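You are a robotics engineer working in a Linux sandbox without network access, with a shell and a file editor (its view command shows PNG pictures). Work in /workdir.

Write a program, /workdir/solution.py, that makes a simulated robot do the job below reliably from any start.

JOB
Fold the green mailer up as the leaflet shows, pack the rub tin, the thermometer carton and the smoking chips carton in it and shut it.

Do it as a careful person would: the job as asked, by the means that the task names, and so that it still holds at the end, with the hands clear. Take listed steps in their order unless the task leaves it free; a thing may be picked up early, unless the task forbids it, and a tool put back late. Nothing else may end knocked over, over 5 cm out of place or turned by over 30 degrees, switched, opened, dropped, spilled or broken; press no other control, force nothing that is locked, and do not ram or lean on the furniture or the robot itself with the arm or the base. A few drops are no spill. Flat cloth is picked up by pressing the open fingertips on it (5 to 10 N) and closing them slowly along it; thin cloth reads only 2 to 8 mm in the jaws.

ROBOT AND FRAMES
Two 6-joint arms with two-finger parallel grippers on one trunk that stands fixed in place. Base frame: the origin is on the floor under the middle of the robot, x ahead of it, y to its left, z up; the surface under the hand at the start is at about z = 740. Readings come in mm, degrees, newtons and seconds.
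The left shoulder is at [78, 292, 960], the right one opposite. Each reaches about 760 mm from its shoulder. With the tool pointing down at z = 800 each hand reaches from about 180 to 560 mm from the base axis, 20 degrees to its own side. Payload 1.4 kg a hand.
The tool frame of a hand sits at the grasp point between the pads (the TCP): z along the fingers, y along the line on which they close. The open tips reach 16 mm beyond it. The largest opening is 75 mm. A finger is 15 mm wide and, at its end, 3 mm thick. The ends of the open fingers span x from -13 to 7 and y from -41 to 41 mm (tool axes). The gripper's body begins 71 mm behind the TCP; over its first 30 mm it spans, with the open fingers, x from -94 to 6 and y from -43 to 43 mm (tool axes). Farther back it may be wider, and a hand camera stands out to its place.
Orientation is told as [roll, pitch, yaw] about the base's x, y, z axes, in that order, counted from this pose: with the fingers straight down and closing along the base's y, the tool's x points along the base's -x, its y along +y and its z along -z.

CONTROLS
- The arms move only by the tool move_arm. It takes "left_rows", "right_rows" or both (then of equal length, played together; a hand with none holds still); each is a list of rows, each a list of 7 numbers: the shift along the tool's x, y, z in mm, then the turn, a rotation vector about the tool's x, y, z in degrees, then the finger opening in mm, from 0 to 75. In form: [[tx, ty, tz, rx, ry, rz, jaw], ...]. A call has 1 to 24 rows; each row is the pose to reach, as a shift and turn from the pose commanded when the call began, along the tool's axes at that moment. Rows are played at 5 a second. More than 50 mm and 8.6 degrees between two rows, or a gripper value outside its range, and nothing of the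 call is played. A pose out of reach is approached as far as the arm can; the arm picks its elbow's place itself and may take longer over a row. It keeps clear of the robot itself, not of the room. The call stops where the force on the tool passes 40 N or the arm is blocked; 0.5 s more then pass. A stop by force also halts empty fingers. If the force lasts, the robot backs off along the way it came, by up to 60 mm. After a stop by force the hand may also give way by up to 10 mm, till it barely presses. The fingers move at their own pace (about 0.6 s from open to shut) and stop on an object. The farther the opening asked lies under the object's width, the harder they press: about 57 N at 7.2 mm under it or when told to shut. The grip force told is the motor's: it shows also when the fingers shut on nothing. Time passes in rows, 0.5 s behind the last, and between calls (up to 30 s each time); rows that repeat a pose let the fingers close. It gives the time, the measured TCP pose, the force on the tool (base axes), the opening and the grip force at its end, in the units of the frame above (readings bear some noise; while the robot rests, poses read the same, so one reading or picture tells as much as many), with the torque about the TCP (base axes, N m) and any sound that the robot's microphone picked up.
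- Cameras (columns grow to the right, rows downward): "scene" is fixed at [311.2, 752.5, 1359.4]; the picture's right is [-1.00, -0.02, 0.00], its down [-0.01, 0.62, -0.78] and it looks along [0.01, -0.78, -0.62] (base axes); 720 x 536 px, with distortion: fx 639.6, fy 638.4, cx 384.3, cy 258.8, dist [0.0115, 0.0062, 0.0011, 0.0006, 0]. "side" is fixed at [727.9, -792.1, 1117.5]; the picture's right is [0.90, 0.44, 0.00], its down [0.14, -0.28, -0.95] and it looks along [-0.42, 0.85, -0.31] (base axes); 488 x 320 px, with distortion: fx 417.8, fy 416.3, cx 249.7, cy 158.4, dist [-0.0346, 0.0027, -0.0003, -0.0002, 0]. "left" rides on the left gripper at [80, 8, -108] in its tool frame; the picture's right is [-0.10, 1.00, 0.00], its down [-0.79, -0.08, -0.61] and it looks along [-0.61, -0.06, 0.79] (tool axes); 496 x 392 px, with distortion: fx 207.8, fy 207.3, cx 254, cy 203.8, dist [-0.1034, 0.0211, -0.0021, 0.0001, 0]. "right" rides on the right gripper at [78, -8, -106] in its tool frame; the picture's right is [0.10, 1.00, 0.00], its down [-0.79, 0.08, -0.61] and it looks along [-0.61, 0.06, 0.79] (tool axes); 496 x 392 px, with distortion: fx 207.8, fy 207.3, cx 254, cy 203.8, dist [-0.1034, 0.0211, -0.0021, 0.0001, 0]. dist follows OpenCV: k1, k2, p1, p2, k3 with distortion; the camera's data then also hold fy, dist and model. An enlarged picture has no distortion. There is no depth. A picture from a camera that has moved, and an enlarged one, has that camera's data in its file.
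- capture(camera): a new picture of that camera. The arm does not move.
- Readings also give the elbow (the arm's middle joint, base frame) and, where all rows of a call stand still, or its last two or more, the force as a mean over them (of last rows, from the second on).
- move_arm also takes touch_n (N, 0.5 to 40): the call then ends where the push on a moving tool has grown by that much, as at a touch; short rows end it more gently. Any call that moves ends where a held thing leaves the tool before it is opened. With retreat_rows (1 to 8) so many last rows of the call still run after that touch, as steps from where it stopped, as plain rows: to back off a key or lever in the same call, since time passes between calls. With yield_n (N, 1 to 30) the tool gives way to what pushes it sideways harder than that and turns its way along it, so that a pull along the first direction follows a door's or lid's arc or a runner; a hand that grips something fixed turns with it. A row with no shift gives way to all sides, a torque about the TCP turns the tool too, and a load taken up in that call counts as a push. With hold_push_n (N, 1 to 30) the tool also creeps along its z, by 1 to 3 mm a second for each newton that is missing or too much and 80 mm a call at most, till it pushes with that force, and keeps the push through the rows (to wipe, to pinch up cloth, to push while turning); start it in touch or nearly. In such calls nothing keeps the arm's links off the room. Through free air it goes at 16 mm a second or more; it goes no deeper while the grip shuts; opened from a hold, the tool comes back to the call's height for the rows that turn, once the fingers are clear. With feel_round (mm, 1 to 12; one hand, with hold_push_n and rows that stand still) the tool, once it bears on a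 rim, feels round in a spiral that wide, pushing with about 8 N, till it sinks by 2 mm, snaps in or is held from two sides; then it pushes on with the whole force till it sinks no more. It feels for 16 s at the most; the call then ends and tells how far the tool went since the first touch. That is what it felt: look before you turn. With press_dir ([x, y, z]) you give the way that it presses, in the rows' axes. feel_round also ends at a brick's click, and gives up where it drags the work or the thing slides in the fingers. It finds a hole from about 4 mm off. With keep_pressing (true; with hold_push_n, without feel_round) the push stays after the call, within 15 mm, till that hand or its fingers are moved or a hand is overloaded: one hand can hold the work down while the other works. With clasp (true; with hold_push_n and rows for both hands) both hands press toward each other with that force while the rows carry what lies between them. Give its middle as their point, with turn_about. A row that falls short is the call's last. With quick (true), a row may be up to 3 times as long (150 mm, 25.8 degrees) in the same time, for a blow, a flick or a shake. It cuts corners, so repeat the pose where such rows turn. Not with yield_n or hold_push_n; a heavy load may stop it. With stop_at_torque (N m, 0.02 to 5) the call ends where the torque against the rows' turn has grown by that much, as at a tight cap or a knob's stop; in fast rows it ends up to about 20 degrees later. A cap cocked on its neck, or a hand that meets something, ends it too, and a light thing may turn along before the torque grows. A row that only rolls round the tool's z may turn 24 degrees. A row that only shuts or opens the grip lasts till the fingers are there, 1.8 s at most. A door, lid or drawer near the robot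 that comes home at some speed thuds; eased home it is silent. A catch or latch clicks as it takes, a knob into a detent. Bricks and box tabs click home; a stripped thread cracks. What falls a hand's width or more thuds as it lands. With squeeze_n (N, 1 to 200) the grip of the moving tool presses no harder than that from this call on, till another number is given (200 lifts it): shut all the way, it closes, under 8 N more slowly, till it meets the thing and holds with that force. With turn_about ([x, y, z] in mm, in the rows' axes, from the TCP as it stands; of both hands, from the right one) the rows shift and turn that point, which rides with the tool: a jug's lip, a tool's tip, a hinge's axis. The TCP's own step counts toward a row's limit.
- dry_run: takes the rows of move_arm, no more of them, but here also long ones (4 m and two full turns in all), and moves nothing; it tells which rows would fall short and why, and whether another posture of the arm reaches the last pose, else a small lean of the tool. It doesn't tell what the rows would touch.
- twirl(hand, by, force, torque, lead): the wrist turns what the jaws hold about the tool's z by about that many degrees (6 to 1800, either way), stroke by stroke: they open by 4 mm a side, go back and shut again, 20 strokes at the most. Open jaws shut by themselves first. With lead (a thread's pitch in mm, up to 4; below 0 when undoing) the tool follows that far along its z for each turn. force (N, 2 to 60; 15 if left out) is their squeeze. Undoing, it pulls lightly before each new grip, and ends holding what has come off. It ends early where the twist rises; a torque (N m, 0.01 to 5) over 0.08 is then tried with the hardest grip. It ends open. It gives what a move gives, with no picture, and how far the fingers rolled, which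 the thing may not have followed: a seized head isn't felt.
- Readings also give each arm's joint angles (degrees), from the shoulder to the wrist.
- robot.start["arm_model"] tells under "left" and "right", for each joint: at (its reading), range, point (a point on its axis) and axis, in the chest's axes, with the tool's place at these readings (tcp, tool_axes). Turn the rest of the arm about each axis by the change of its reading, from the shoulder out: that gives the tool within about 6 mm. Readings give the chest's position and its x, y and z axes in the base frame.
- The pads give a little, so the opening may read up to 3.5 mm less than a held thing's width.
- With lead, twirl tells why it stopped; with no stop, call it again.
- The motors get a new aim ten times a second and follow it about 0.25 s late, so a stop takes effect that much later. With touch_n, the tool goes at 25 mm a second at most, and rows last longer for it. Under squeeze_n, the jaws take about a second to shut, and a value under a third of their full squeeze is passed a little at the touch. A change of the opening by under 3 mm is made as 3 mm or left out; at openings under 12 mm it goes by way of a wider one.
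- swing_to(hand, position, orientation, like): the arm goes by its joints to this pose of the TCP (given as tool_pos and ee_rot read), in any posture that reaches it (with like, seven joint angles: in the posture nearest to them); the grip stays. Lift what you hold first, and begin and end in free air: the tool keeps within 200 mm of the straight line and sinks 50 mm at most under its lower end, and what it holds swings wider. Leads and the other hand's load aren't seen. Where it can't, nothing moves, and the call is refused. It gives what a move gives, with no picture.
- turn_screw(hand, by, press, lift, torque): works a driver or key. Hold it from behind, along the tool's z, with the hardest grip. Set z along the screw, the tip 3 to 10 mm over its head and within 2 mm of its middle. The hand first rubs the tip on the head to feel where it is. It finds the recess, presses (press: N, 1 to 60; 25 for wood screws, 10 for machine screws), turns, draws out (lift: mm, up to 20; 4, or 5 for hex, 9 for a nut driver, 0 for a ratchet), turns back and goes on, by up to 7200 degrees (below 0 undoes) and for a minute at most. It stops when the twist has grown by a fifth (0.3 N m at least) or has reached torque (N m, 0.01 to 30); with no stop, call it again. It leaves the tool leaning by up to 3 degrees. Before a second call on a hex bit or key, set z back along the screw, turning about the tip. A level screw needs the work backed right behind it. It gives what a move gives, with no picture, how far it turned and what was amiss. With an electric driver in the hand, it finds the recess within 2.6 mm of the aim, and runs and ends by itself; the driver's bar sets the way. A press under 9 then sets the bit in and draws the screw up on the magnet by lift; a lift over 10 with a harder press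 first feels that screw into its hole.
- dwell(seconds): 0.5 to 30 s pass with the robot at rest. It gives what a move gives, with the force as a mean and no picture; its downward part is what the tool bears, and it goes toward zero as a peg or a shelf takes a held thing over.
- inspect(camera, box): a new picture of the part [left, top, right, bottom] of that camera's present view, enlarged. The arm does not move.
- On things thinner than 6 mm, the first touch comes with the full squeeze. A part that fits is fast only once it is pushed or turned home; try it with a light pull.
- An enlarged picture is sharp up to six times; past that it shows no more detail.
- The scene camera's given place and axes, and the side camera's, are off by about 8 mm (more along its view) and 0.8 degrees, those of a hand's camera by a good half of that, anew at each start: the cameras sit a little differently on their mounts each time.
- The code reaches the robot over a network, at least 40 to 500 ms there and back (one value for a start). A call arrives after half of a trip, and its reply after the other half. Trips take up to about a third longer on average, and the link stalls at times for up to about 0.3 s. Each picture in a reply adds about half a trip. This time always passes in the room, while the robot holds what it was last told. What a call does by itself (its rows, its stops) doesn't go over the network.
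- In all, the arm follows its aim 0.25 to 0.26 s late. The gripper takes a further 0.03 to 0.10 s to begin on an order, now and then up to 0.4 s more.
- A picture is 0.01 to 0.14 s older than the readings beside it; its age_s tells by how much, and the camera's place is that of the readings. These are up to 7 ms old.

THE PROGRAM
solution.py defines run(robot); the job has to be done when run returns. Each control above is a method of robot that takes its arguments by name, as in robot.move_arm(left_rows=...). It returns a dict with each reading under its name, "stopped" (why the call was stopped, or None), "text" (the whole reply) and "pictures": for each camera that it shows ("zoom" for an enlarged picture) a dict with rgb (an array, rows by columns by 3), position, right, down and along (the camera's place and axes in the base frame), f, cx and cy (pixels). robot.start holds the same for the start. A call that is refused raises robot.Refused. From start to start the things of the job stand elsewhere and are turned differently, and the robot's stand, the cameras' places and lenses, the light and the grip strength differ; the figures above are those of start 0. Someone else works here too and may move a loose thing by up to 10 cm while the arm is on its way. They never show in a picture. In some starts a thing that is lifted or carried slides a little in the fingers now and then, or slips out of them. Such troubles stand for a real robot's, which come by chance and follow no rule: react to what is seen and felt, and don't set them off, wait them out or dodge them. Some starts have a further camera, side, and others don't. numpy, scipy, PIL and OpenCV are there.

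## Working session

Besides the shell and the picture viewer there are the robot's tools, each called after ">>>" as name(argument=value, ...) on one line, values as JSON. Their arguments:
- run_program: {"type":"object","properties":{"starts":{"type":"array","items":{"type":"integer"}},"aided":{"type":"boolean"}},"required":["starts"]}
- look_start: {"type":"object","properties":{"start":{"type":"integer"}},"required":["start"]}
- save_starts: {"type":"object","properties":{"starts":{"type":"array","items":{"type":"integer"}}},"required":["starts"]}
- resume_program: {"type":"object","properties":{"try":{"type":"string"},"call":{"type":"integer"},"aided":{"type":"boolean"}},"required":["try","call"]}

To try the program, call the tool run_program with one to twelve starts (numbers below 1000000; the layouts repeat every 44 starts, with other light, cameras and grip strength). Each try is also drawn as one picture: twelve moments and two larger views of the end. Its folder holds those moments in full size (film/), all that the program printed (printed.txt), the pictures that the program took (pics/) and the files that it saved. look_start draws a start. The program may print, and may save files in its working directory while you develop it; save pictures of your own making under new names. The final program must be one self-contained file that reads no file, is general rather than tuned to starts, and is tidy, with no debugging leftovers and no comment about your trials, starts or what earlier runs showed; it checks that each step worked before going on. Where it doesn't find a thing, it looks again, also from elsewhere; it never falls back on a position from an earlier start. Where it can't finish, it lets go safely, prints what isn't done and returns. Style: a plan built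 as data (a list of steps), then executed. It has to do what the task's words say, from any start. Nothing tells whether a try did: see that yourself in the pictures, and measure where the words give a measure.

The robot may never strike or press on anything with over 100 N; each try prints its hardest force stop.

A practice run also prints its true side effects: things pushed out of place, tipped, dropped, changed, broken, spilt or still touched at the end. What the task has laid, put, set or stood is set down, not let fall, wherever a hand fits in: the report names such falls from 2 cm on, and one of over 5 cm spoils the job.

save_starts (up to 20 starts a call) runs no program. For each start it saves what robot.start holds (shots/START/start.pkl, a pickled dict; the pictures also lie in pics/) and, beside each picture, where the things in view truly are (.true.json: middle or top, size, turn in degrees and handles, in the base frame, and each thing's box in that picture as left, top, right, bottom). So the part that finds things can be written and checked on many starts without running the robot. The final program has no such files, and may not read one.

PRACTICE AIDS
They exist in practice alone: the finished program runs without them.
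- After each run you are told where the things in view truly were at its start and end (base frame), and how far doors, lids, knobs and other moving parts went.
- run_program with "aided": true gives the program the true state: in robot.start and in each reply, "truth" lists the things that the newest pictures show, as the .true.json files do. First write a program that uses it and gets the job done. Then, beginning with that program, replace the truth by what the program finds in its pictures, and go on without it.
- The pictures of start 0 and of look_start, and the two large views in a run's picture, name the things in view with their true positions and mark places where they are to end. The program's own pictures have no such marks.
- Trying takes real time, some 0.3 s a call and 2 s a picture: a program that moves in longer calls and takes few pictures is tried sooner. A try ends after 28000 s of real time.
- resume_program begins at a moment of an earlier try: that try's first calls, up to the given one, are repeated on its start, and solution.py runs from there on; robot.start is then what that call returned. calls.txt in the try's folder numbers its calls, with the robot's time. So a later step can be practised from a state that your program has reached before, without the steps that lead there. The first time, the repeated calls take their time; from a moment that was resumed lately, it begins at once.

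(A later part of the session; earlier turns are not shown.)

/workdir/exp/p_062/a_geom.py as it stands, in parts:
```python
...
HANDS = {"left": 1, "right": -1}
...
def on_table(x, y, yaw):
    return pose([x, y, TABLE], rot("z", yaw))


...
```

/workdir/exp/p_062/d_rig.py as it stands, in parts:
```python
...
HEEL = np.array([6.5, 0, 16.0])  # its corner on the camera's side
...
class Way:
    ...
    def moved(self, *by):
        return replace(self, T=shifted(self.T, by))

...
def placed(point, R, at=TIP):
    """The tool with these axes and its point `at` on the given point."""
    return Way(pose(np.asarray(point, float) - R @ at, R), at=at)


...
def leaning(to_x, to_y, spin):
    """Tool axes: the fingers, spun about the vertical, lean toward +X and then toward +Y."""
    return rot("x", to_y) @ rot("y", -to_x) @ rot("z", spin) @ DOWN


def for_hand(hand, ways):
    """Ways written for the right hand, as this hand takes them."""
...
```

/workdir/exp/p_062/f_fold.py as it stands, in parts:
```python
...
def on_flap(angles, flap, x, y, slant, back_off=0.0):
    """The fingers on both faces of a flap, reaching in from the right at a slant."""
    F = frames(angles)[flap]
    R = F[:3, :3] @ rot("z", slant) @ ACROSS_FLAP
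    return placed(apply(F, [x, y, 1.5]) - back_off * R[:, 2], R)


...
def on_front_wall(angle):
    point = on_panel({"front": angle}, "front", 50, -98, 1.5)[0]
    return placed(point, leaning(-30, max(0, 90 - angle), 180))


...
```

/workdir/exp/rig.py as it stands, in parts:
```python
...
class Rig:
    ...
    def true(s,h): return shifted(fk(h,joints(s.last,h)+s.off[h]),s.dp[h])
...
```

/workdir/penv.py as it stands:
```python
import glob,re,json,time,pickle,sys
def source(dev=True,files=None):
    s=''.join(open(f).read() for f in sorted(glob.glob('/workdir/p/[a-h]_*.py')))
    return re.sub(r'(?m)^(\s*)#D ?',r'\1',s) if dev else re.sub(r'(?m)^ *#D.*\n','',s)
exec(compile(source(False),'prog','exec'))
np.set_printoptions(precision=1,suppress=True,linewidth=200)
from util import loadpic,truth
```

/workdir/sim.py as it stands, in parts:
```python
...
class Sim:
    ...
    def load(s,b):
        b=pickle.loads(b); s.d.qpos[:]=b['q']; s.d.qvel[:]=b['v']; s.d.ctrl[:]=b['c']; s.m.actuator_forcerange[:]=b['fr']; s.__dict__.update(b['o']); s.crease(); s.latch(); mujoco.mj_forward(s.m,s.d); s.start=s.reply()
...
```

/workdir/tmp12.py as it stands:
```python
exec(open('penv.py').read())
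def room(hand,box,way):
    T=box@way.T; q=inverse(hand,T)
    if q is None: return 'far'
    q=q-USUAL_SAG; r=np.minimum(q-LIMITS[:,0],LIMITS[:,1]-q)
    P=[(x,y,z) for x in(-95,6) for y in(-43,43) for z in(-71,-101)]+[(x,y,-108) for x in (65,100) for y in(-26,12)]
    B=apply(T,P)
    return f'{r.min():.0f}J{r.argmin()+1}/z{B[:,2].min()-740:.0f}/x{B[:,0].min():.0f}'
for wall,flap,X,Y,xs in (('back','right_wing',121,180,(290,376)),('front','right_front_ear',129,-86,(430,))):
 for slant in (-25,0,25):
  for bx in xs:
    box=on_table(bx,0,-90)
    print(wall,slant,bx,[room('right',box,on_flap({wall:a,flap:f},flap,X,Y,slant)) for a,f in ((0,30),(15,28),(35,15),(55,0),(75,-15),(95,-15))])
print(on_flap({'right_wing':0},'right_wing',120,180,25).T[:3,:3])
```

View /workdir/tmp.png

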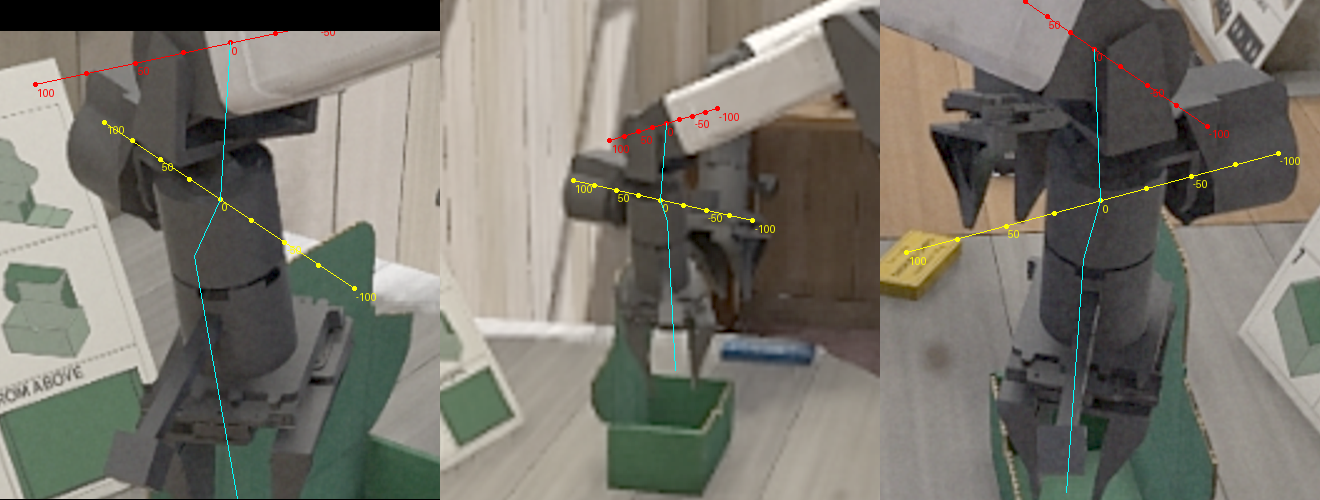

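```bash
cd /workdir && sed -n 28,44p sim.py | cut -c1-420; cat > tmp17.py <<'E'
exec(open('tmp12.py').read().split('for wall,flap')[0])
for bx in (430,400):
  box=on_table(bx,0,-90)
  for lid in (-2,-10):
   for slant in (10,24,35):
    print(bx,lid,slant,[room('left',box,for_hand('left',on_flap({'back':88,'lid':lid,'tuck':f},'tuck',48,262.2,slant))).split('/x')[0] for f in (0,40,82,95,105,115)])
E
python3 tmp17.py
```

```text
        for i in range(3):
            ks=[i,i+1] if i<2 else [2,3,4]; mesh(f'f{sg}{i}',[[x,sg*y,Z[k]] for k in ks for x in (X0[k],6.5) for y in (0,TH[k])])
    for h in SG:
        pts,axs=chain(h); o=np.zeros(3); s=''; tcp=np.array([281,300*SG[h],1043.7]); c=h[0].upper(); col='rgba=".8 .8 .8 1" mass="0"'; bit=2 if h=='left' else 4; ct=f'contype="{bit}" conaffinity="{7-bit}"'
        for i in range(6):
            s+=f'<body name="{h}{i}" pos="{S((pts[i]-o)/1000)}" gravcomp="1"><inertial pos="0 0 0" mass="{[.3,.3,.6,.4,.2,.2][i]}" diaginertia="1e-3 1e-3 1e-3"/><joint name="{h}{i}" axis="{S(axs[i])}" armature="{.05 if i<3 else .005}" damping="{KP[i]*.08}" frictionloss="{P["fric"]*[.3,.4,.4,.06,.05,.05][i]}" solimpfriction=".99 .99 .001" solreffriction=".004 1"/>'; o=pts[i]
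            if i==1: s+=f'<geom name="{c}upper" type="capsule" fromto="0 0 0 0 0 .264" size=".035" {col} {ct}/>'
            if i==2: s+=f'<geom name="{c}forearm" type="capsule" fromto="0.05 0 .06 .245 0 .06" size=".036" {col} {ct}/>'
            if i==3: s+=f'<geom name="{c}link4" type="capsule" fromto="0 0 0 0 0 -.06" size=".036" {col} {ct}/>'
            act.append(f'<position name="{h}{i}" joint="{h}{i}" kp="{KP[i]}"/>')
        dark=f'rgba=".12 .12 .12 1" mass="0" {ct}'
        s+=f'<body name="{h}tool" pos="{S((tcp-o)/1000)}" quat="{S(quat(R0))}" gravcomp="1"><inertial pos="-.04 0 -.09" mass=".4" diaginertia="1e-3 1e-3 1e-3"/>'
        s+=f'<geom name="{c}plate" type="box" pos="-.0445 0 -.0715" size=".0505 .042 .0115" {dark}/><geom name="{c}wrist" type="capsule" fromto="-.044 0 -.11 -.044 0 -.175" size=".032" {dark}/>'
        s+=f'<geom name="{c}stick" type="capsule" fromto="-.02 0 -.125 .08 0 -.125" size=".006" {dark}/><geom name="{c}cam" type="box" pos=".089 {.008*SG[h]} -.119" size=".011 .011 .011" {dark} group="3"/>'
        for sg in (-1,1):
            s+=f'<body name="{h}f{sg}" gravcomp="1"><inertial pos="0 0 0" mass=".08" diaginertia="5e-5 5e-5 5e-5"/><joint name="{h}f{sg}" type="slide" axis="0 {sg} 0" range="0 .0375" damping="30" armature=".3" solreflimit=".004 1"/>'
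            s+=''.join(f'<geom name="{c}{["tip","mid","root"][i]}{"-+"[sg>0]}" type="mesh" mesh="f{sg}{i}" {dark} priority="2" condim="4" friction="{P["muf"]} .003 .0001"/>' for i in range(3))+'</body>'
430 -2 10 ['12J5/z135', '18J5/z127', '12J4/z139', '-2J4/z126', '-10J4/z100', '-18J4/z76']
430 -2 24 ['24J5/z171', '34J5/z156', '12J4/z144', '-8J4/z126', '-20J4/z96', '-30J4/z69']
430 -2 35 ['29J4/z201', '48J5/z181', '12J4/z148', '-11J4/z126', '-25J4/z94', '-36J4/z65']
430 -10 10 ['10J5/z132', '17J5/z126', '21J5/z133', '8J4/z133', '-1J4/z119', '-10J4/z93']
430 -10 24 ['22J5/z167', '32J5/z157', '26J4/z145', '5J4/z136', '-9J4/z118', '-20J4/z89']
430 -10 35 ['7J4/z196', '45J5/z184', '29J4/z156', '4J4/z138', '-12J4/z117', '-25J4/z86']
400 -2 10 ['12J5/z135', '19J5/z127', '7J4/z139', '-7J4/z126', '-16J4/z100', '-23J4/z76']
400 -2 24 ['25J5/z171', '36J5/z156', '7J4/z144', '-14J4/z126', '-27J4/z96', '-36J4/z69']
400 -2 35 ['35J4/z201', '48J3/z181', '8J4/z148', '-17J4/z126', '-32J4/z94', '-42J4/z65']
400 -10 10 ['11J5/z132', '17J5/z126', '17J4/z133', '3J4/z133', '-7J4/z119', '-15J4/z93']
400 -10 24 ['23J5/z167', '33J5/z157', '22J4/z145', '0J4/z136', '-14J4/z118', '-26J4/z89']
400 -10 35 ['18J4/z196', '46J5/z184', '24J3/z156', '-0J4/z138', '-18J4/z117', '-32J4/z86']
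```

```bash
cd /workdir && cat > tmp17.py <<'E'
exec(open('tmp12.py').read().split('for wall,flap')[0])
for turn in (20,38):
  box=on_table(430,0,-90+turn)
  for slant in (0,12,24):
    print(turn,slant,[room('left',box,for_hand('left',on_flap({'back':88,'lid':-2,'tuck':f},'tuck',48,262.2,slant).moved(b,0,0))) for f,b in ((0,55),(0,0),(40,0),(82,0),(105,0),(115,0),(55,55))])
  for h in HANDS: print(' park',h,room(h,box,for_hand(h,placed([185, -40, 150], leaning(-15, 0, 160), HEEL))),'clamp',room(h,box,for_hand(h,on_front_wall(90))),room(h,box,for_hand(h,on_front_wall(90).moved(0,0,60))))
  print(' above',room('left',box,for_hand('left',placed([0, -20, 115], leaning(-5, 6, 180), HEEL))))
E
python3 tmp17.py; grep -h "^## 0" runs/0[4-6]*/log.txt | sed 's/.*the=/the=/' | sort -u | wc -l; python3 - <<'E'
import json,glob,collections
c=collections.Counter()
for s in range(44):
    d={}
    for f in glob.glob(f'/workdir/shots/{s}/pics/*.true.json'):
        t=json.load(open(f)); t=t['things'] if isinstance(t,dict) else t
        for x in t: d[x['name']]=x
    c[''.join('-' if n not in d else 'L' if d[n]['centre'][1]>0 else 'R' for n in ('thermometer carton','smoking chips carton','rub tin'))]+=1
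print(c)
E
```

```text
20 0 ['20J5/z112/x374', '23J4/z112/x393', '14J4/z108/x323', '-4J4/z134/x298', '-12J4/z104/x298', '-15J4/z83/x297', '4J4/z114/x288']
20 12 ['23J5/z140/x376', '31J5/z140/x395', '33J3/z131/x319', '-1J4/z140/x285', '-22J4/z100/x285', '-28J4/z75/x286', '19J3/z132/x279']
20 24 ['32J5/z171/x375', '37J5/z171/x394', '37J3/z156/x318', '3J4/z144/x278', '-27J4/z96/x279', '-35J4/z69/x280', '20J3/z151/x276']
 park left 37J4/z230/x239 clamp 58J3/z106/x289 63J4/z166/x289
 park right 13J4/z230/x421 clamp 37J6/z106/x345 33J4/z166/x345
 above 19J4/z197/x340
38 0 ['13J4/z112/x311', '16J4/z112/x345', '8J4/z108/x286', '-11J4/z134/x265', '-21J4/z104/x265', '-24J4/z83/x265', '-5J4/z114/x238']
38 12 ['26J3/z140/x305', '35J3/z140/x339', '24J3/z131/x290', '-4J4/z140/x262', '-25J4/z100/x262', '-32J4/z75/x262', '9J3/z132/x238']
38 24 ['38J3/z171/x299', '47J3/z171/x333', '31J3/z156/x298', '4J4/z144/x265', '-25J4/z96/x265', '-35J4/z69/x266', '14J3/z151/x244']
 park left 41J4/z230/x173 clamp 58J3/z106/x247 63J3/z166/x247
 park right -10J4/z230/x456 clamp 14J6/z106/x362 14J6/z166/x362
 above 12J4/z197/x320
14
Counter({'RLL': 44})
```

```bash
cd /workdir && cat > tmp17.py <<'E'
exec(open('tmp12.py').read().split('for wall,flap')[0])
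for bx,by,turn in ((430,0,0),(460,0,0),(430,0,-12),(430,-40,0),(450,-30,0),(440,-60,0),(430,-60,10)):
  box=on_table(bx,by,-90+turn)
  for slant in (12,24):
    print(bx,by,turn,slant,[room('left',box,for_hand('left',on_flap({'back':88,'lid':l,'tuck':f},'tuck',48,262.2,slant).moved(b,0,0))).split('/')[0] for f,l,b in ((0,0,55),(0,0,0),(40,-2,0),(82,-5,0),(100,-5,0),(110,-5,0),(55,0,55))])
E
python3 tmp17.py
```

```text
430 0 0 12 ['10J5', '14J5', '20J5', '16J4', '-4J4', '-13J4', '14J5']
430 0 0 24 ['23J5', '25J5', '34J5', '17J4', '-10J4', '-22J4', '30J5']
460 0 0 12 ['10J5', '13J5', '19J5', '21J4', '1J4', '-7J4', '14J5']
460 0 0 24 ['22J5', '25J5', '33J5', '21J4', '-4J4', '-16J4', '29J5']
430 0 -12 12 ['far', '8J4', '10J5', '10J5', '2J4', '-12J4', '-14J6']
430 0 -12 24 ['-17J4', '8J4', '24J5', '25J5', '-4J4', '-18J4', '18J5']
430 -40 0 12 ['13J5', '17J5', '26J5', '16J4', '-1J4', '-9J4', '20J5']
430 -40 0 24 ['24J5', '27J5', '40J5', '18J4', '-6J4', '-17J4', '36J5']
450 -30 0 12 ['12J5', '16J5', '23J5', '19J4', '1J4', '-6J4', '18J5']
450 -30 0 24 ['24J5', '26J5', '37J5', '20J4', '-4J4', '-14J4', '34J5']
440 -60 0 12 ['14J5', '19J5', '28J5', '18J4', '2J4', '-5J4', '23J5']
440 -60 0 24 ['25J5', '28J5', '41J5', '20J4', '-3J4', '-13J4', '39J5']
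430 -60 10 12 ['23J5', '29J5', '41J5', '11J4', '-5J4', '-11J4', '30J4']
430 -60 10 24 ['31J5', '36J5', '49J3', '15J4', '-8J4', '-17J4', '30J3']
```

```bash
cd /workdir && wc -l p/*.py && cat p/a_geom.py p/d_rig.py
```

```text
   164 p/a_geom.py
   106 p/b_model.py
   329 p/c_vision.py
   324 p/d_rig.py
    95 p/e_setup.py
   577 p/f_fold.py
   201 p/g_lid.py
   290 p/g_things.py
    63 p/h_plan.py
    64 p/z_dev.py
  2213 total
"""Folds a flat green mailer into a box, packs three small things in it and shuts it.

Lengths are in mm, angles in degrees and forces in N. Most poses are given in the box's frame: its
origin lies on the table under the middle of the box's bottom, X runs along the front wall to the
right and Y from the front wall to the lid. Motions are written for the right hand and mirrored
for the left one.
"""
import re
from dataclasses import dataclass, field, replace
from itertools import product
from typing import Callable, Optional

import cv2
import numpy as np
from scipy import ndimage
from scipy.optimize import least_squares
from scipy.spatial import cKDTree
from scipy.spatial.transform import Rotation

TABLE = 740.0
HANDS = {"left": 1, "right": -1}
OTHER = {"left": "right", "right": "left"}


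class Trouble(Exception):
    """A step did not go as it should."""


# ---------------------------------------------------------------- geometry

DOWN = np.diag([-1.0, 1.0, -1.0])
AXES = dict(zip("xyz", np.eye(3)))


def cs(angle):
    return np.cos(np.radians(angle)), np.sin(np.radians(angle))


def rot(axis, angle):
    x, y, z = AXES[axis] if isinstance(axis, str) else axis
    cross = np.array([[0, -z, y], [z, 0, -x], [-y, x, 0]])
    c, s = cs(angle)
    return np.eye(3) + s * cross + (1 - c) * cross @ cross


def rotvec(R):
    return np.degrees(Rotation.from_matrix(R).as_rotvec())


def pose(position, R):
    T = np.eye(4)
    T[:3, :3], T[:3, 3] = R, position
    return T


def twist(x):
    return pose(x[:3], Rotation.from_rotvec(np.radians(x[3:6])).as_matrix())


def inv(T):
    return pose(-T[:3, 3] @ T[:3, :3], T[:3, :3].T)


def apply(T, points):
    return np.asarray(points, float) @ T[:3, :3].T + T[:3, 3]


def shifted(T, by):
    return pose(T[:3, 3] + by, T[:3, :3])


def turned(R, about):
    """The turn R about a point."""
    return pose(about - R @ about, R)


def between(A, B, t):
    turn = twist(np.r_[0, 0, 0, t * rotvec(A[:3, :3].T @ B[:3, :3])])
    return pose(A[:3, 3] * (1 - t) + B[:3, 3] * t, A[:3, :3] @ turn[:3, :3])


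def apart(A, B):
    """Distance and angle between two poses."""
    return np.linalg.norm(A[:3, 3] - B[:3, 3]), np.linalg.norm(rotvec(A[:3, :3].T @ B[:3, :3]))


def on_table(x, y, yaw):
    return pose([x, y, TABLE], rot("z", yaw))


def yaw_of(T):
    return np.degrees(np.arctan2(T[1, 0], T[0, 0]))


def wrapped(angle, period=360):
    return (angle + period / 2) % period - period / 2


def keyed(t, keys):
    """The columns of a table of key values, read at t in its first column."""
    keys = np.array(keys, float)
    return [np.interp(t, keys[:, 0], column) for column in keys.T[1:]]


# ---------------------------------------------------------------- the arms

LIMITS = np.array([[-148, 173], [-88, 118], [2, 175], [-88, 88], [2, 178], [-118, 118]], float)
STRAIGHT = np.array([0, 0, 90, 90, 90, 0.0])
STIFFNESS = np.array([75, 75, 75, 12, 10, 9.0])  # N m per radian
USUAL_SAG = np.array([0, -2, 1, -2, 0, 0.0])  # true joint angles less their readings


def chain(hand, q):
    """The tool's pose at the joint angles q, and a point and the axis of each joint."""
    s = HANDS[hand]
    points = np.array([[60, 300 * s, 919], [80, 300 * s, 960], [80, 300 * s, 1224],
                       [325, 300 * s, 1284], [325, 300 * s, 1210], [325, 300 * s, 1210]], float)
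    axes = np.array([[0, 0, -s], [0, 1, 0], [0, 1, 0], [0, 1, 0], [s, 0, 0], [0, 0, s]], float)
    T, joints = np.eye(4), []
    for point, axis, angle in zip(points, axes, q - STRAIGHT):
        joints.append((apply(T, point), T[:3, :3] @ axis))
        T = T @ turned(rot(axis, angle), point)
    return T @ pose([281, 300 * s, 1043.7], DOWN), joints


def forward(hand, q):
    return chain(hand, q)[0]


def inverse(hand, T):
    """The joint angles for a pose of the tool, or None if it is too far away."""
    s = HANDS[hand]
    wrist = apply(T, [-44, 0, -166.3]) - [60, 300 * s, 960]
    heading = np.degrees(np.arctan2(wrist[1], wrist[0]))
    out, across, up = T[:3, 2] @ rot("z", heading)
    pitch = np.degrees(np.arctan2(up, out))
    target = np.array([np.hypot(*wrist[:2]) - 20, wrist[2]]) - 74 * np.array(cs(pitch))
    upper, lower, span = 264, np.hypot(245, 60), np.linalg.norm(target)
    cosine = (upper ** 2 + span ** 2 - lower ** 2) / (2 * upper * span)
    if abs(cosine) > 1:
        return None
    first = np.degrees(np.arctan2(target[1], target[0]) + np.arccos(cosine))
    rest = target - upper * np.array(cs(first))
    second = np.degrees(np.arctan2(rest[1], rest[0]) - np.arctan2(60, 245))
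    q = np.array([-s * heading, 90 - first, first - second, wrapped(second - pitch),
                  90 + s * np.degrees(np.arcsin(across)), 0.0])
    q[5] = -s * yaw_of(inv(forward(hand, q)) @ T)
    return q


def joint_room(q):
    """How far the joint nearest to its limit is from it."""
    return -99.0 if q is None else min((q - LIMITS[:, 0]).min(), (LIMITS[:, 1] - q).min())


def read_pose(reply, hand):
    roll, pitch, yaw = reply[hand + "_ee_rot"]
    return pose(reply[hand + "_tool_pos"], rot("z", yaw) @ rot("y", pitch) @ rot("x", roll) @ DOWN)


def read_joints(reply, hand):
    return np.array(reply[hand + "_joint angles"], float)[[0, 1, 3, 4, 5, 6]]


# ---------------------------------------------------------------- moving and looking

TIP = np.array([0.5, 0, 16.0])  # middle of the shut fingers' end, in the tool's frame
HEEL = np.array([6.5, 0, 16.0])  # its corner on the camera's side
UP = np.array([0, 0, 1.0])


@dataclass
class Way:
    """A pose of the tool in the box's frame, with the force that it is to give at its point `at`."""
    T: np.ndarray
    force: np.ndarray = field(default_factory=lambda: np.zeros(3))
    at: np.ndarray = field(default_factory=TIP.copy)
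    jaw: Optional[float] = None

    def moved(self, *by):
        return replace(self, T=shifted(self.T, by))

    def pressing(self, newtons):
        return replace(self, force=-newtons * UP)

    def opened(self, jaw):
        return replace(self, jaw=jaw)


def placed(point, R, at=TIP):
    """The tool with these axes and its point `at` on the given point."""
    return Way(pose(np.asarray(point, float) - R @ at, R), at=at)


def aimed(heading, tilt, spin):
    """Tool axes: the fingers, spun about the vertical, tilt from straight down toward heading."""
    c, s = cs(heading)
    return rot((s, -c, 0), tilt) @ rot("z", spin) @ DOWN


def leaning(to_x, to_y, spin):
    """Tool axes: the fingers, spun about the vertical, lean toward +X and then toward +Y."""
    return rot("x", to_y) @ rot("y", -to_x) @ rot("z", spin) @ DOWN


def for_hand(hand, ways):
    """Ways written for the right hand, as this hand takes them."""
    if isinstance(ways, list):
        return [for_hand(hand, way) for way in ways]
    if hand == "right":
        return ways
    box, tool = np.diag([-1.0, 1, 1]), np.diag([1.0, -1, 1])
    return Way(pose(box @ ways.T[:3, 3], box @ ways.T[:3, :3] @ tool), box @ ways.force, tool @ ways.at, ways.jaw)


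class Rig:
    """The robot, with what is known about its errors, the mailer and the things."""

    def __init__(self, robot):
        self.robot, self.reply = robot, robot.start
        pictures = robot.start["pictures"]
        self.sag = {hand: USUAL_SAG for hand in HANDS}
        self.mount = {hand: inv(read_pose(self.reply, hand)) @ told_pose(pictures[hand]) for hand in HANDS}
        self.drift = {hand: np.zeros(3) for hand in HANDS}
        self.fixed = {name: told_pose(p) for name, p in pictures.items() if name not in HANDS}
        self.fixed_slack = {name: (12, 1) for name in self.fixed}
        self.command = {hand: read_pose(self.reply, hand) for hand in HANDS}
        self.jaw = {hand: 75.0 for hand in HANDS}
        self.goal = {}
        self.box = on_table(400, 0, -90)
        self.angles = {}
        self.things = {}  # name: pose in the base frame
        self.packed, self.carried = [], None
        self.free_from = None  # the x from which on the table bears a thing
        self.free_to = None  # the x up to which the table is clear of the leaflet
        self.clicks = 0
        self.clicks_before = {}  # side: the clicks that had been heard when work on it began

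    def take(self, reply):
        self.reply = {**self.reply, **reply}
        self.clicks += "click" in reply["text"]

    def tool(self, hand):
        """The tool's true pose in the base frame, as well as it is known."""
        return shifted(forward(hand, read_joints(self.reply, hand) + self.sag[hand]), self.drift[hand])

    def now(self, hand):
        return Way(inv(self.box) @ self.tool(hand))

    def width(self, hand):
        return self.reply[hand + "_width"]

    def from_base(self, way):
        return replace(way, T=inv(self.box) @ way.T, force=way.force @ self.box[:3, :3])

    def joints_for(self, hand, way):
        """The joint command for a way. The joints are soft, so a force is asked for by overshooting."""
        T = shifted(self.box @ way.T, -self.drift[hand])
        q = inverse(hand, T)
        if q is None:
            return None
        point, force = apply(T, way.at), self.box[:3, :3] @ way.force
        torques = [np.cross(axis, point - origin) @ force / 1000 for origin, axis in chain(hand, q)[1]]
        return q + np.degrees(torques / STIFFNESS) - self.sag[hand]

    def nearest_joints(self, hand, way):
        """The joint command for a way, with the tool tilted a little about its point where the arm needs that."""
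        point = apply(way.T, way.at)
        for angle in range(0, 17, 2):
            tilts = [rot((*cs(heading), 0), angle) for heading in range(0, 360 if angle else 1, 45)]
            q = max((self.joints_for(hand, replace(way, T=turned(R, point) @ way.T)) for R in tilts), key=joint_room)
            if joint_room(q) >= 1:
                #D if angle: log("  tilted", hand, angle, ints(point))
                return q
        raise Trouble(f"the {hand} arm does not reach {np.round(apply(self.box, point))}")

    def rows_for(self, hand, ways, step, turn, jaw):
        start, opening, rows = self.command[hand], self.jaw[hand] if jaw is None else jaw, []
        for way in ways:
            q = self.nearest_joints(hand, way)
            end, last_opening = forward(hand, q), opening if way.jaw is None else way.jaw
            distance, angle = apart(start, end)
            change = q - inverse(hand, start)
            long_way = abs(change[5]) > 110  # then the shortest turn may lead through the wrist's stop
            count = int(max(distance / step, (np.abs(change).sum() if long_way else angle) / turn,
                            np.abs(change).max() / 10)) + 1
            for t in np.linspace(0, 1, count + 1)[1:]:
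                T = between(start, end, t)
                if long_way:
                    T = pose(T[:3, 3], forward(hand, q - (1 - t) * change)[:3, :3])
                rows.append((T, opening + (last_opening - opening) * t))
            start, opening = end, last_opening
        self.goal[hand] = ways[-1]
        return rows

    def move(self, left=None, right=None, step=35, turn=7.5, jaw=None, hold=0, carrying=False, **options):
        """Takes the hands through their ways, and holds the last one for some rows."""
        paths = {hand: self.rows_for(hand, ways if isinstance(ways, list) else [ways], step, turn, jaw)
                 for hand, ways in (("left", left), ("right", right)) if ways is not None}
        length = max(map(len, paths.values())) + hold
        paths = {hand: rows + rows[-1:] * (length - len(rows)) for hand, rows in paths.items()}
        while paths:
            paths = self.play(paths, carrying, options)

    def play(self, paths, carrying, options):
        """Plays one call's worth of the paths and returns what is left of them."""
        rows = {}
        for hand, path in paths.items():
            steps = [(inv(self.command[hand]) @ T, jaw) for T, jaw in path[:24]]
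            rows[hand + "_rows"] = [np.r_[T[:3, 3], rotvec(T[:3, :3]), np.clip(jaw, 0, 75)].tolist()
                                    for T, jaw in steps]
        self.take(self.robot.move_arm(**rows, **options))
        for hand, path in paths.items():
            self.command[hand], self.jaw[hand] = path[:24][-1]
        cut = self.reply["stopped"]
        short = [line for line in self.reply["text"].split("\n") if "out of reach" in line]
        #D if cut or short: log("  STOP", (cut or short[0])[:200])
        if not cut:
            if any(float(mm) > 8 for line in short for mm in re.findall(r"short by ([\d.]+) mm", line)):
                raise Trouble(short[0])
            return {hand: path[24:] for hand, path in paths.items() if path[24:]}
        wanted, self.command = self.command, {hand: read_pose(self.reply, hand) for hand in HANDS}
        if carrying or "left the tool" not in cut:
            raise Trouble(cut)
        # Card that slides off a finger ends the call, too: both hands take up their paths again.
        length = len(next(iter(paths.values())))
        done = min(length - 1, int(cut.split("row ")[1].split()[0]))
        paths = {hand: paths.get(hand, [(wanted[hand], self.jaw[hand])] * length)[done:] for hand in HANDS}
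        count = int(max(np.max(np.divide(apart(self.command[hand], path[0][0]), (15, 7)))
                        for hand, path in paths.items())) + 1
        return {hand: [(between(self.command[hand], path[0][0], i / count), path[0][1])
                       for i in range(1, count)] + path for hand, path in paths.items()}

    def go(self, hand, ways, **options):
        self.move(**{hand: ways}, **options)

    def as_right(self, hand, ways, **options):
        self.go(hand, for_hand(hand, ways), **options)

    def both(self, ways, **options):
        self.move(left=for_hand("left", ways), right=ways, **options)

    def exactly(self, hand, way, axes=(1, 1, 1)):
        """Goes to a way in free air, and takes out what the joints' friction leaves of it."""
        extra = np.zeros(3)
        for gain in (1, 0.7, 0.7, 0):
            self.go(hand, way.moved(*extra), hold=2)
            error = (apply(self.now(hand).T, way.at) - apply(way.T, way.at)) * axes
            if np.linalg.norm(error) < 1:
                break
            extra = np.clip(extra - gain * error, [-12, -12, -5], 12)

    def settle(self, hand):
        """In free air the tool rests where it is told to; if it doesn't, the count of its command is off."""
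        measured = read_pose(self.reply, hand)
        distance, angle = apart(self.command[hand], measured)
        if distance > 9 or angle > 2.5:
            #D log("  settle", hand, round(distance, 1), round(angle, 1))
            self.command[hand] = measured

    def wait(self, seconds):
        self.take(self.robot.dwell(seconds=seconds))

    def view(self, camera, pivot=TIP):
        reply = self.robot.capture(camera=camera)
        picture = reply["pictures"][camera]
        if camera not in HANDS:
            return View(picture, self.fixed[camera], self.fixed_slack[camera], self.box[:3, 3], False)
        self.take(reply)
        T = self.tool(camera)
        return View(picture, T @ self.mount[camera], (2.5, 0.8), apply(T, pivot), True)

    def look(self, *cameras, pivot=TIP, slack=(8, 3), guesses=({},), **free):
        """Measures the mailer's place and the creases named in free, which are known to within their spread.

        The fit starts from each of the guesses (angles that differ from the expected) and keeps the best.
        """
        self.drift.update({camera: np.zeros(3) for camera in cameras if camera in HANDS})
        views = [self.view(camera, pivot) for camera in cameras]

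        def best_fit(views, box, slack):
            fits = [fit_mailer(views, box, {**self.angles, **guess}, free, slack) for guess in guesses]
            return max(fits, key=lambda fit: fit.score)

        fit = best_fit(views, self.box, slack)
        #D seen(self, cameras, views, fit, free)
        if not fit.sound:
            more = [camera for camera in (*self.fixed, *HANDS) if camera not in cameras]
            cameras, views = [*cameras, *more], views + [self.view(camera) for camera in more]
            fit = best_fit(views, self.box, slack)
            for reach, turn in ((140, 30), (280, 180)):
                found = best_fit(views, search_mailer(views, self.box, self.angles, reach, turn), (20, 6))
                fit = max(fit, found, key=lambda f: f.score)
                #D seen(self, cameras, views, fit, free)
                if fit.sound:
                    break
            else:
                raise Trouble("the mailer does not look as expected")
        self.box, self.angles = fit.box, fit.angles
        for camera, view, move in zip(cameras, views, fit.camera_moves):
            if camera in HANDS:
                self.drift[camera] = self.drift[camera] + apply(move, view.pivot) - view.pivot
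        return fit


def from_shoulder(hand, point):
    """Distance and heading from the arm's first joint to a point of the base frame."""
    x, y = point[0] - 60, point[1] - 300 * HANDS[hand]
    return np.hypot(x, y), np.degrees(np.arctan2(y, x))


def reaching(rig, hand, point, tilt=0.0, turn=0.0, spin=0.0):
    """A way to a point of the base frame, tilted away from the shoulder as far as the reach needs."""
    heading = from_shoulder(hand, point)[1]
    for more in range(0, 45, 3):
        way = rig.from_base(placed(point, aimed(heading + turn * (1 - more / 60), tilt + more, heading + spin)))
        if joint_room(rig.joints_for(hand, way)) > 6:
            break
    return way


def park(rig, *hands):
    """Beside the box, where the hands are out of each other's way and their cameras see it."""
    way = placed([185, -40, 150], leaning(-15, 0, 160), HEEL)
    rig.move(**{hand: for_hand(hand, way) for hand in hands}, hold=4)
    for hand in hands:
        rig.settle(hand)


def raise_hands(rig, *hands, tilt=0):
    """High over the table's sides, from where the cameras overlook it."""
    rig.move(**{hand: rig.from_base(placed([320 + 2 * tilt, 230 * HANDS[hand], TABLE + 250], aimed(0, tilt, 0)))
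                for hand in hands}, hold=4, step=45)
    for hand in hands:
        rig.settle(hand)


def lift(rig, *hands, up=70):
    """Takes the force off and rises."""
    ways = {hand: rig.goal[hand].pressing(0).opened(None) for hand in hands}
    rig.move(**{hand: way.moved(0, 0, 8) for hand, way in ways.items()}, step=12)
    rig.move(**{hand: way.moved(0, 0, up) for hand, way in ways.items()})


def press(rig, newtons, **ways):
    """Comes down on the ways from above, and presses on them."""
    rig.move(**{hand: [way.moved(0, 0, 55), way.moved(0, 0, 4)] for hand, way in ways.items()}, hold=1)
    rig.move(**{hand: way.pressing(4) for hand, way in ways.items()}, step=4)
    rig.move(**{hand: way.pressing(newtons) for hand, way in ways.items()}, step=10, hold=1)


def drag(rig, newtons, **ways):
    """Presses the fingertips on their first ways and pulls them through the others; tells where they got to.

    A fingertip that is held back digs in, so the pull is raised until it keeps up.
    """
    tips = {hand: np.array([apply(way.T, TIP) for way in path]) for hand, path in ways.items()}
    pull, last = dict.fromkeys(ways, 0.65 * newtons), len(next(iter(ways.values()))) - 1
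    press(rig, newtons, **{hand: path[0] for hand, path in ways.items()})
    index, stuck = 1, 0
    while index <= last and stuck < 6:
        steps = {hand: tips[hand][index] - tips[hand][index - 1] for hand in ways}
        heading = {hand: step / max(5, np.linalg.norm(step)) for hand, step in steps.items()}
        rig.move(**{hand: replace(path[index], force=pull[hand] * heading[hand] - newtons * UP)
                    for hand, path in ways.items()}, step=20, hold=1)
        lag = {hand: (tips[hand][index] - apply(rig.now(hand).T, TIP)) @ heading[hand] for hand in ways}
        for hand in ways:
            pull[hand] = np.clip(pull[hand] + np.clip(0.1 * lag[hand], -1.5, 1.3), 1, 2 * newtons)
        index, stuck = (index + 1, 0) if max(lag.values()) < (11 if index < last else 4) else (index, stuck + 1)
        #D if stuck > 2 or index > last: trace(rig, f"drag {index}/{last} {stuck} {ints(pull.values())}", *ways)
    ends = {hand: rig.now(hand) for hand in ways}
    rig.move(**{hand: way.pressing(3) for hand, way in ends.items()}, step=10)
    return {hand: apply(rig.box @ way.T, TIP) for hand, way in ends.items()}


def let_go(rig):
    """Takes the hands off whatever they touch, along the fingers and upward."""
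    for hand in HANDS:
        here = rig.now(hand)
        back = here.moved(*(-50 * here.T[:3, 2]))
        for ways in ([here.opened(min(75, rig.width(hand) + 14))] * 3, [back], [back.moved(0, 0, 70)]):
            try:
                if here.T[2, 3] < 230:
                    rig.go(hand, ways, step=15)
            except (Trouble, rig.robot.Refused):
                continue
```

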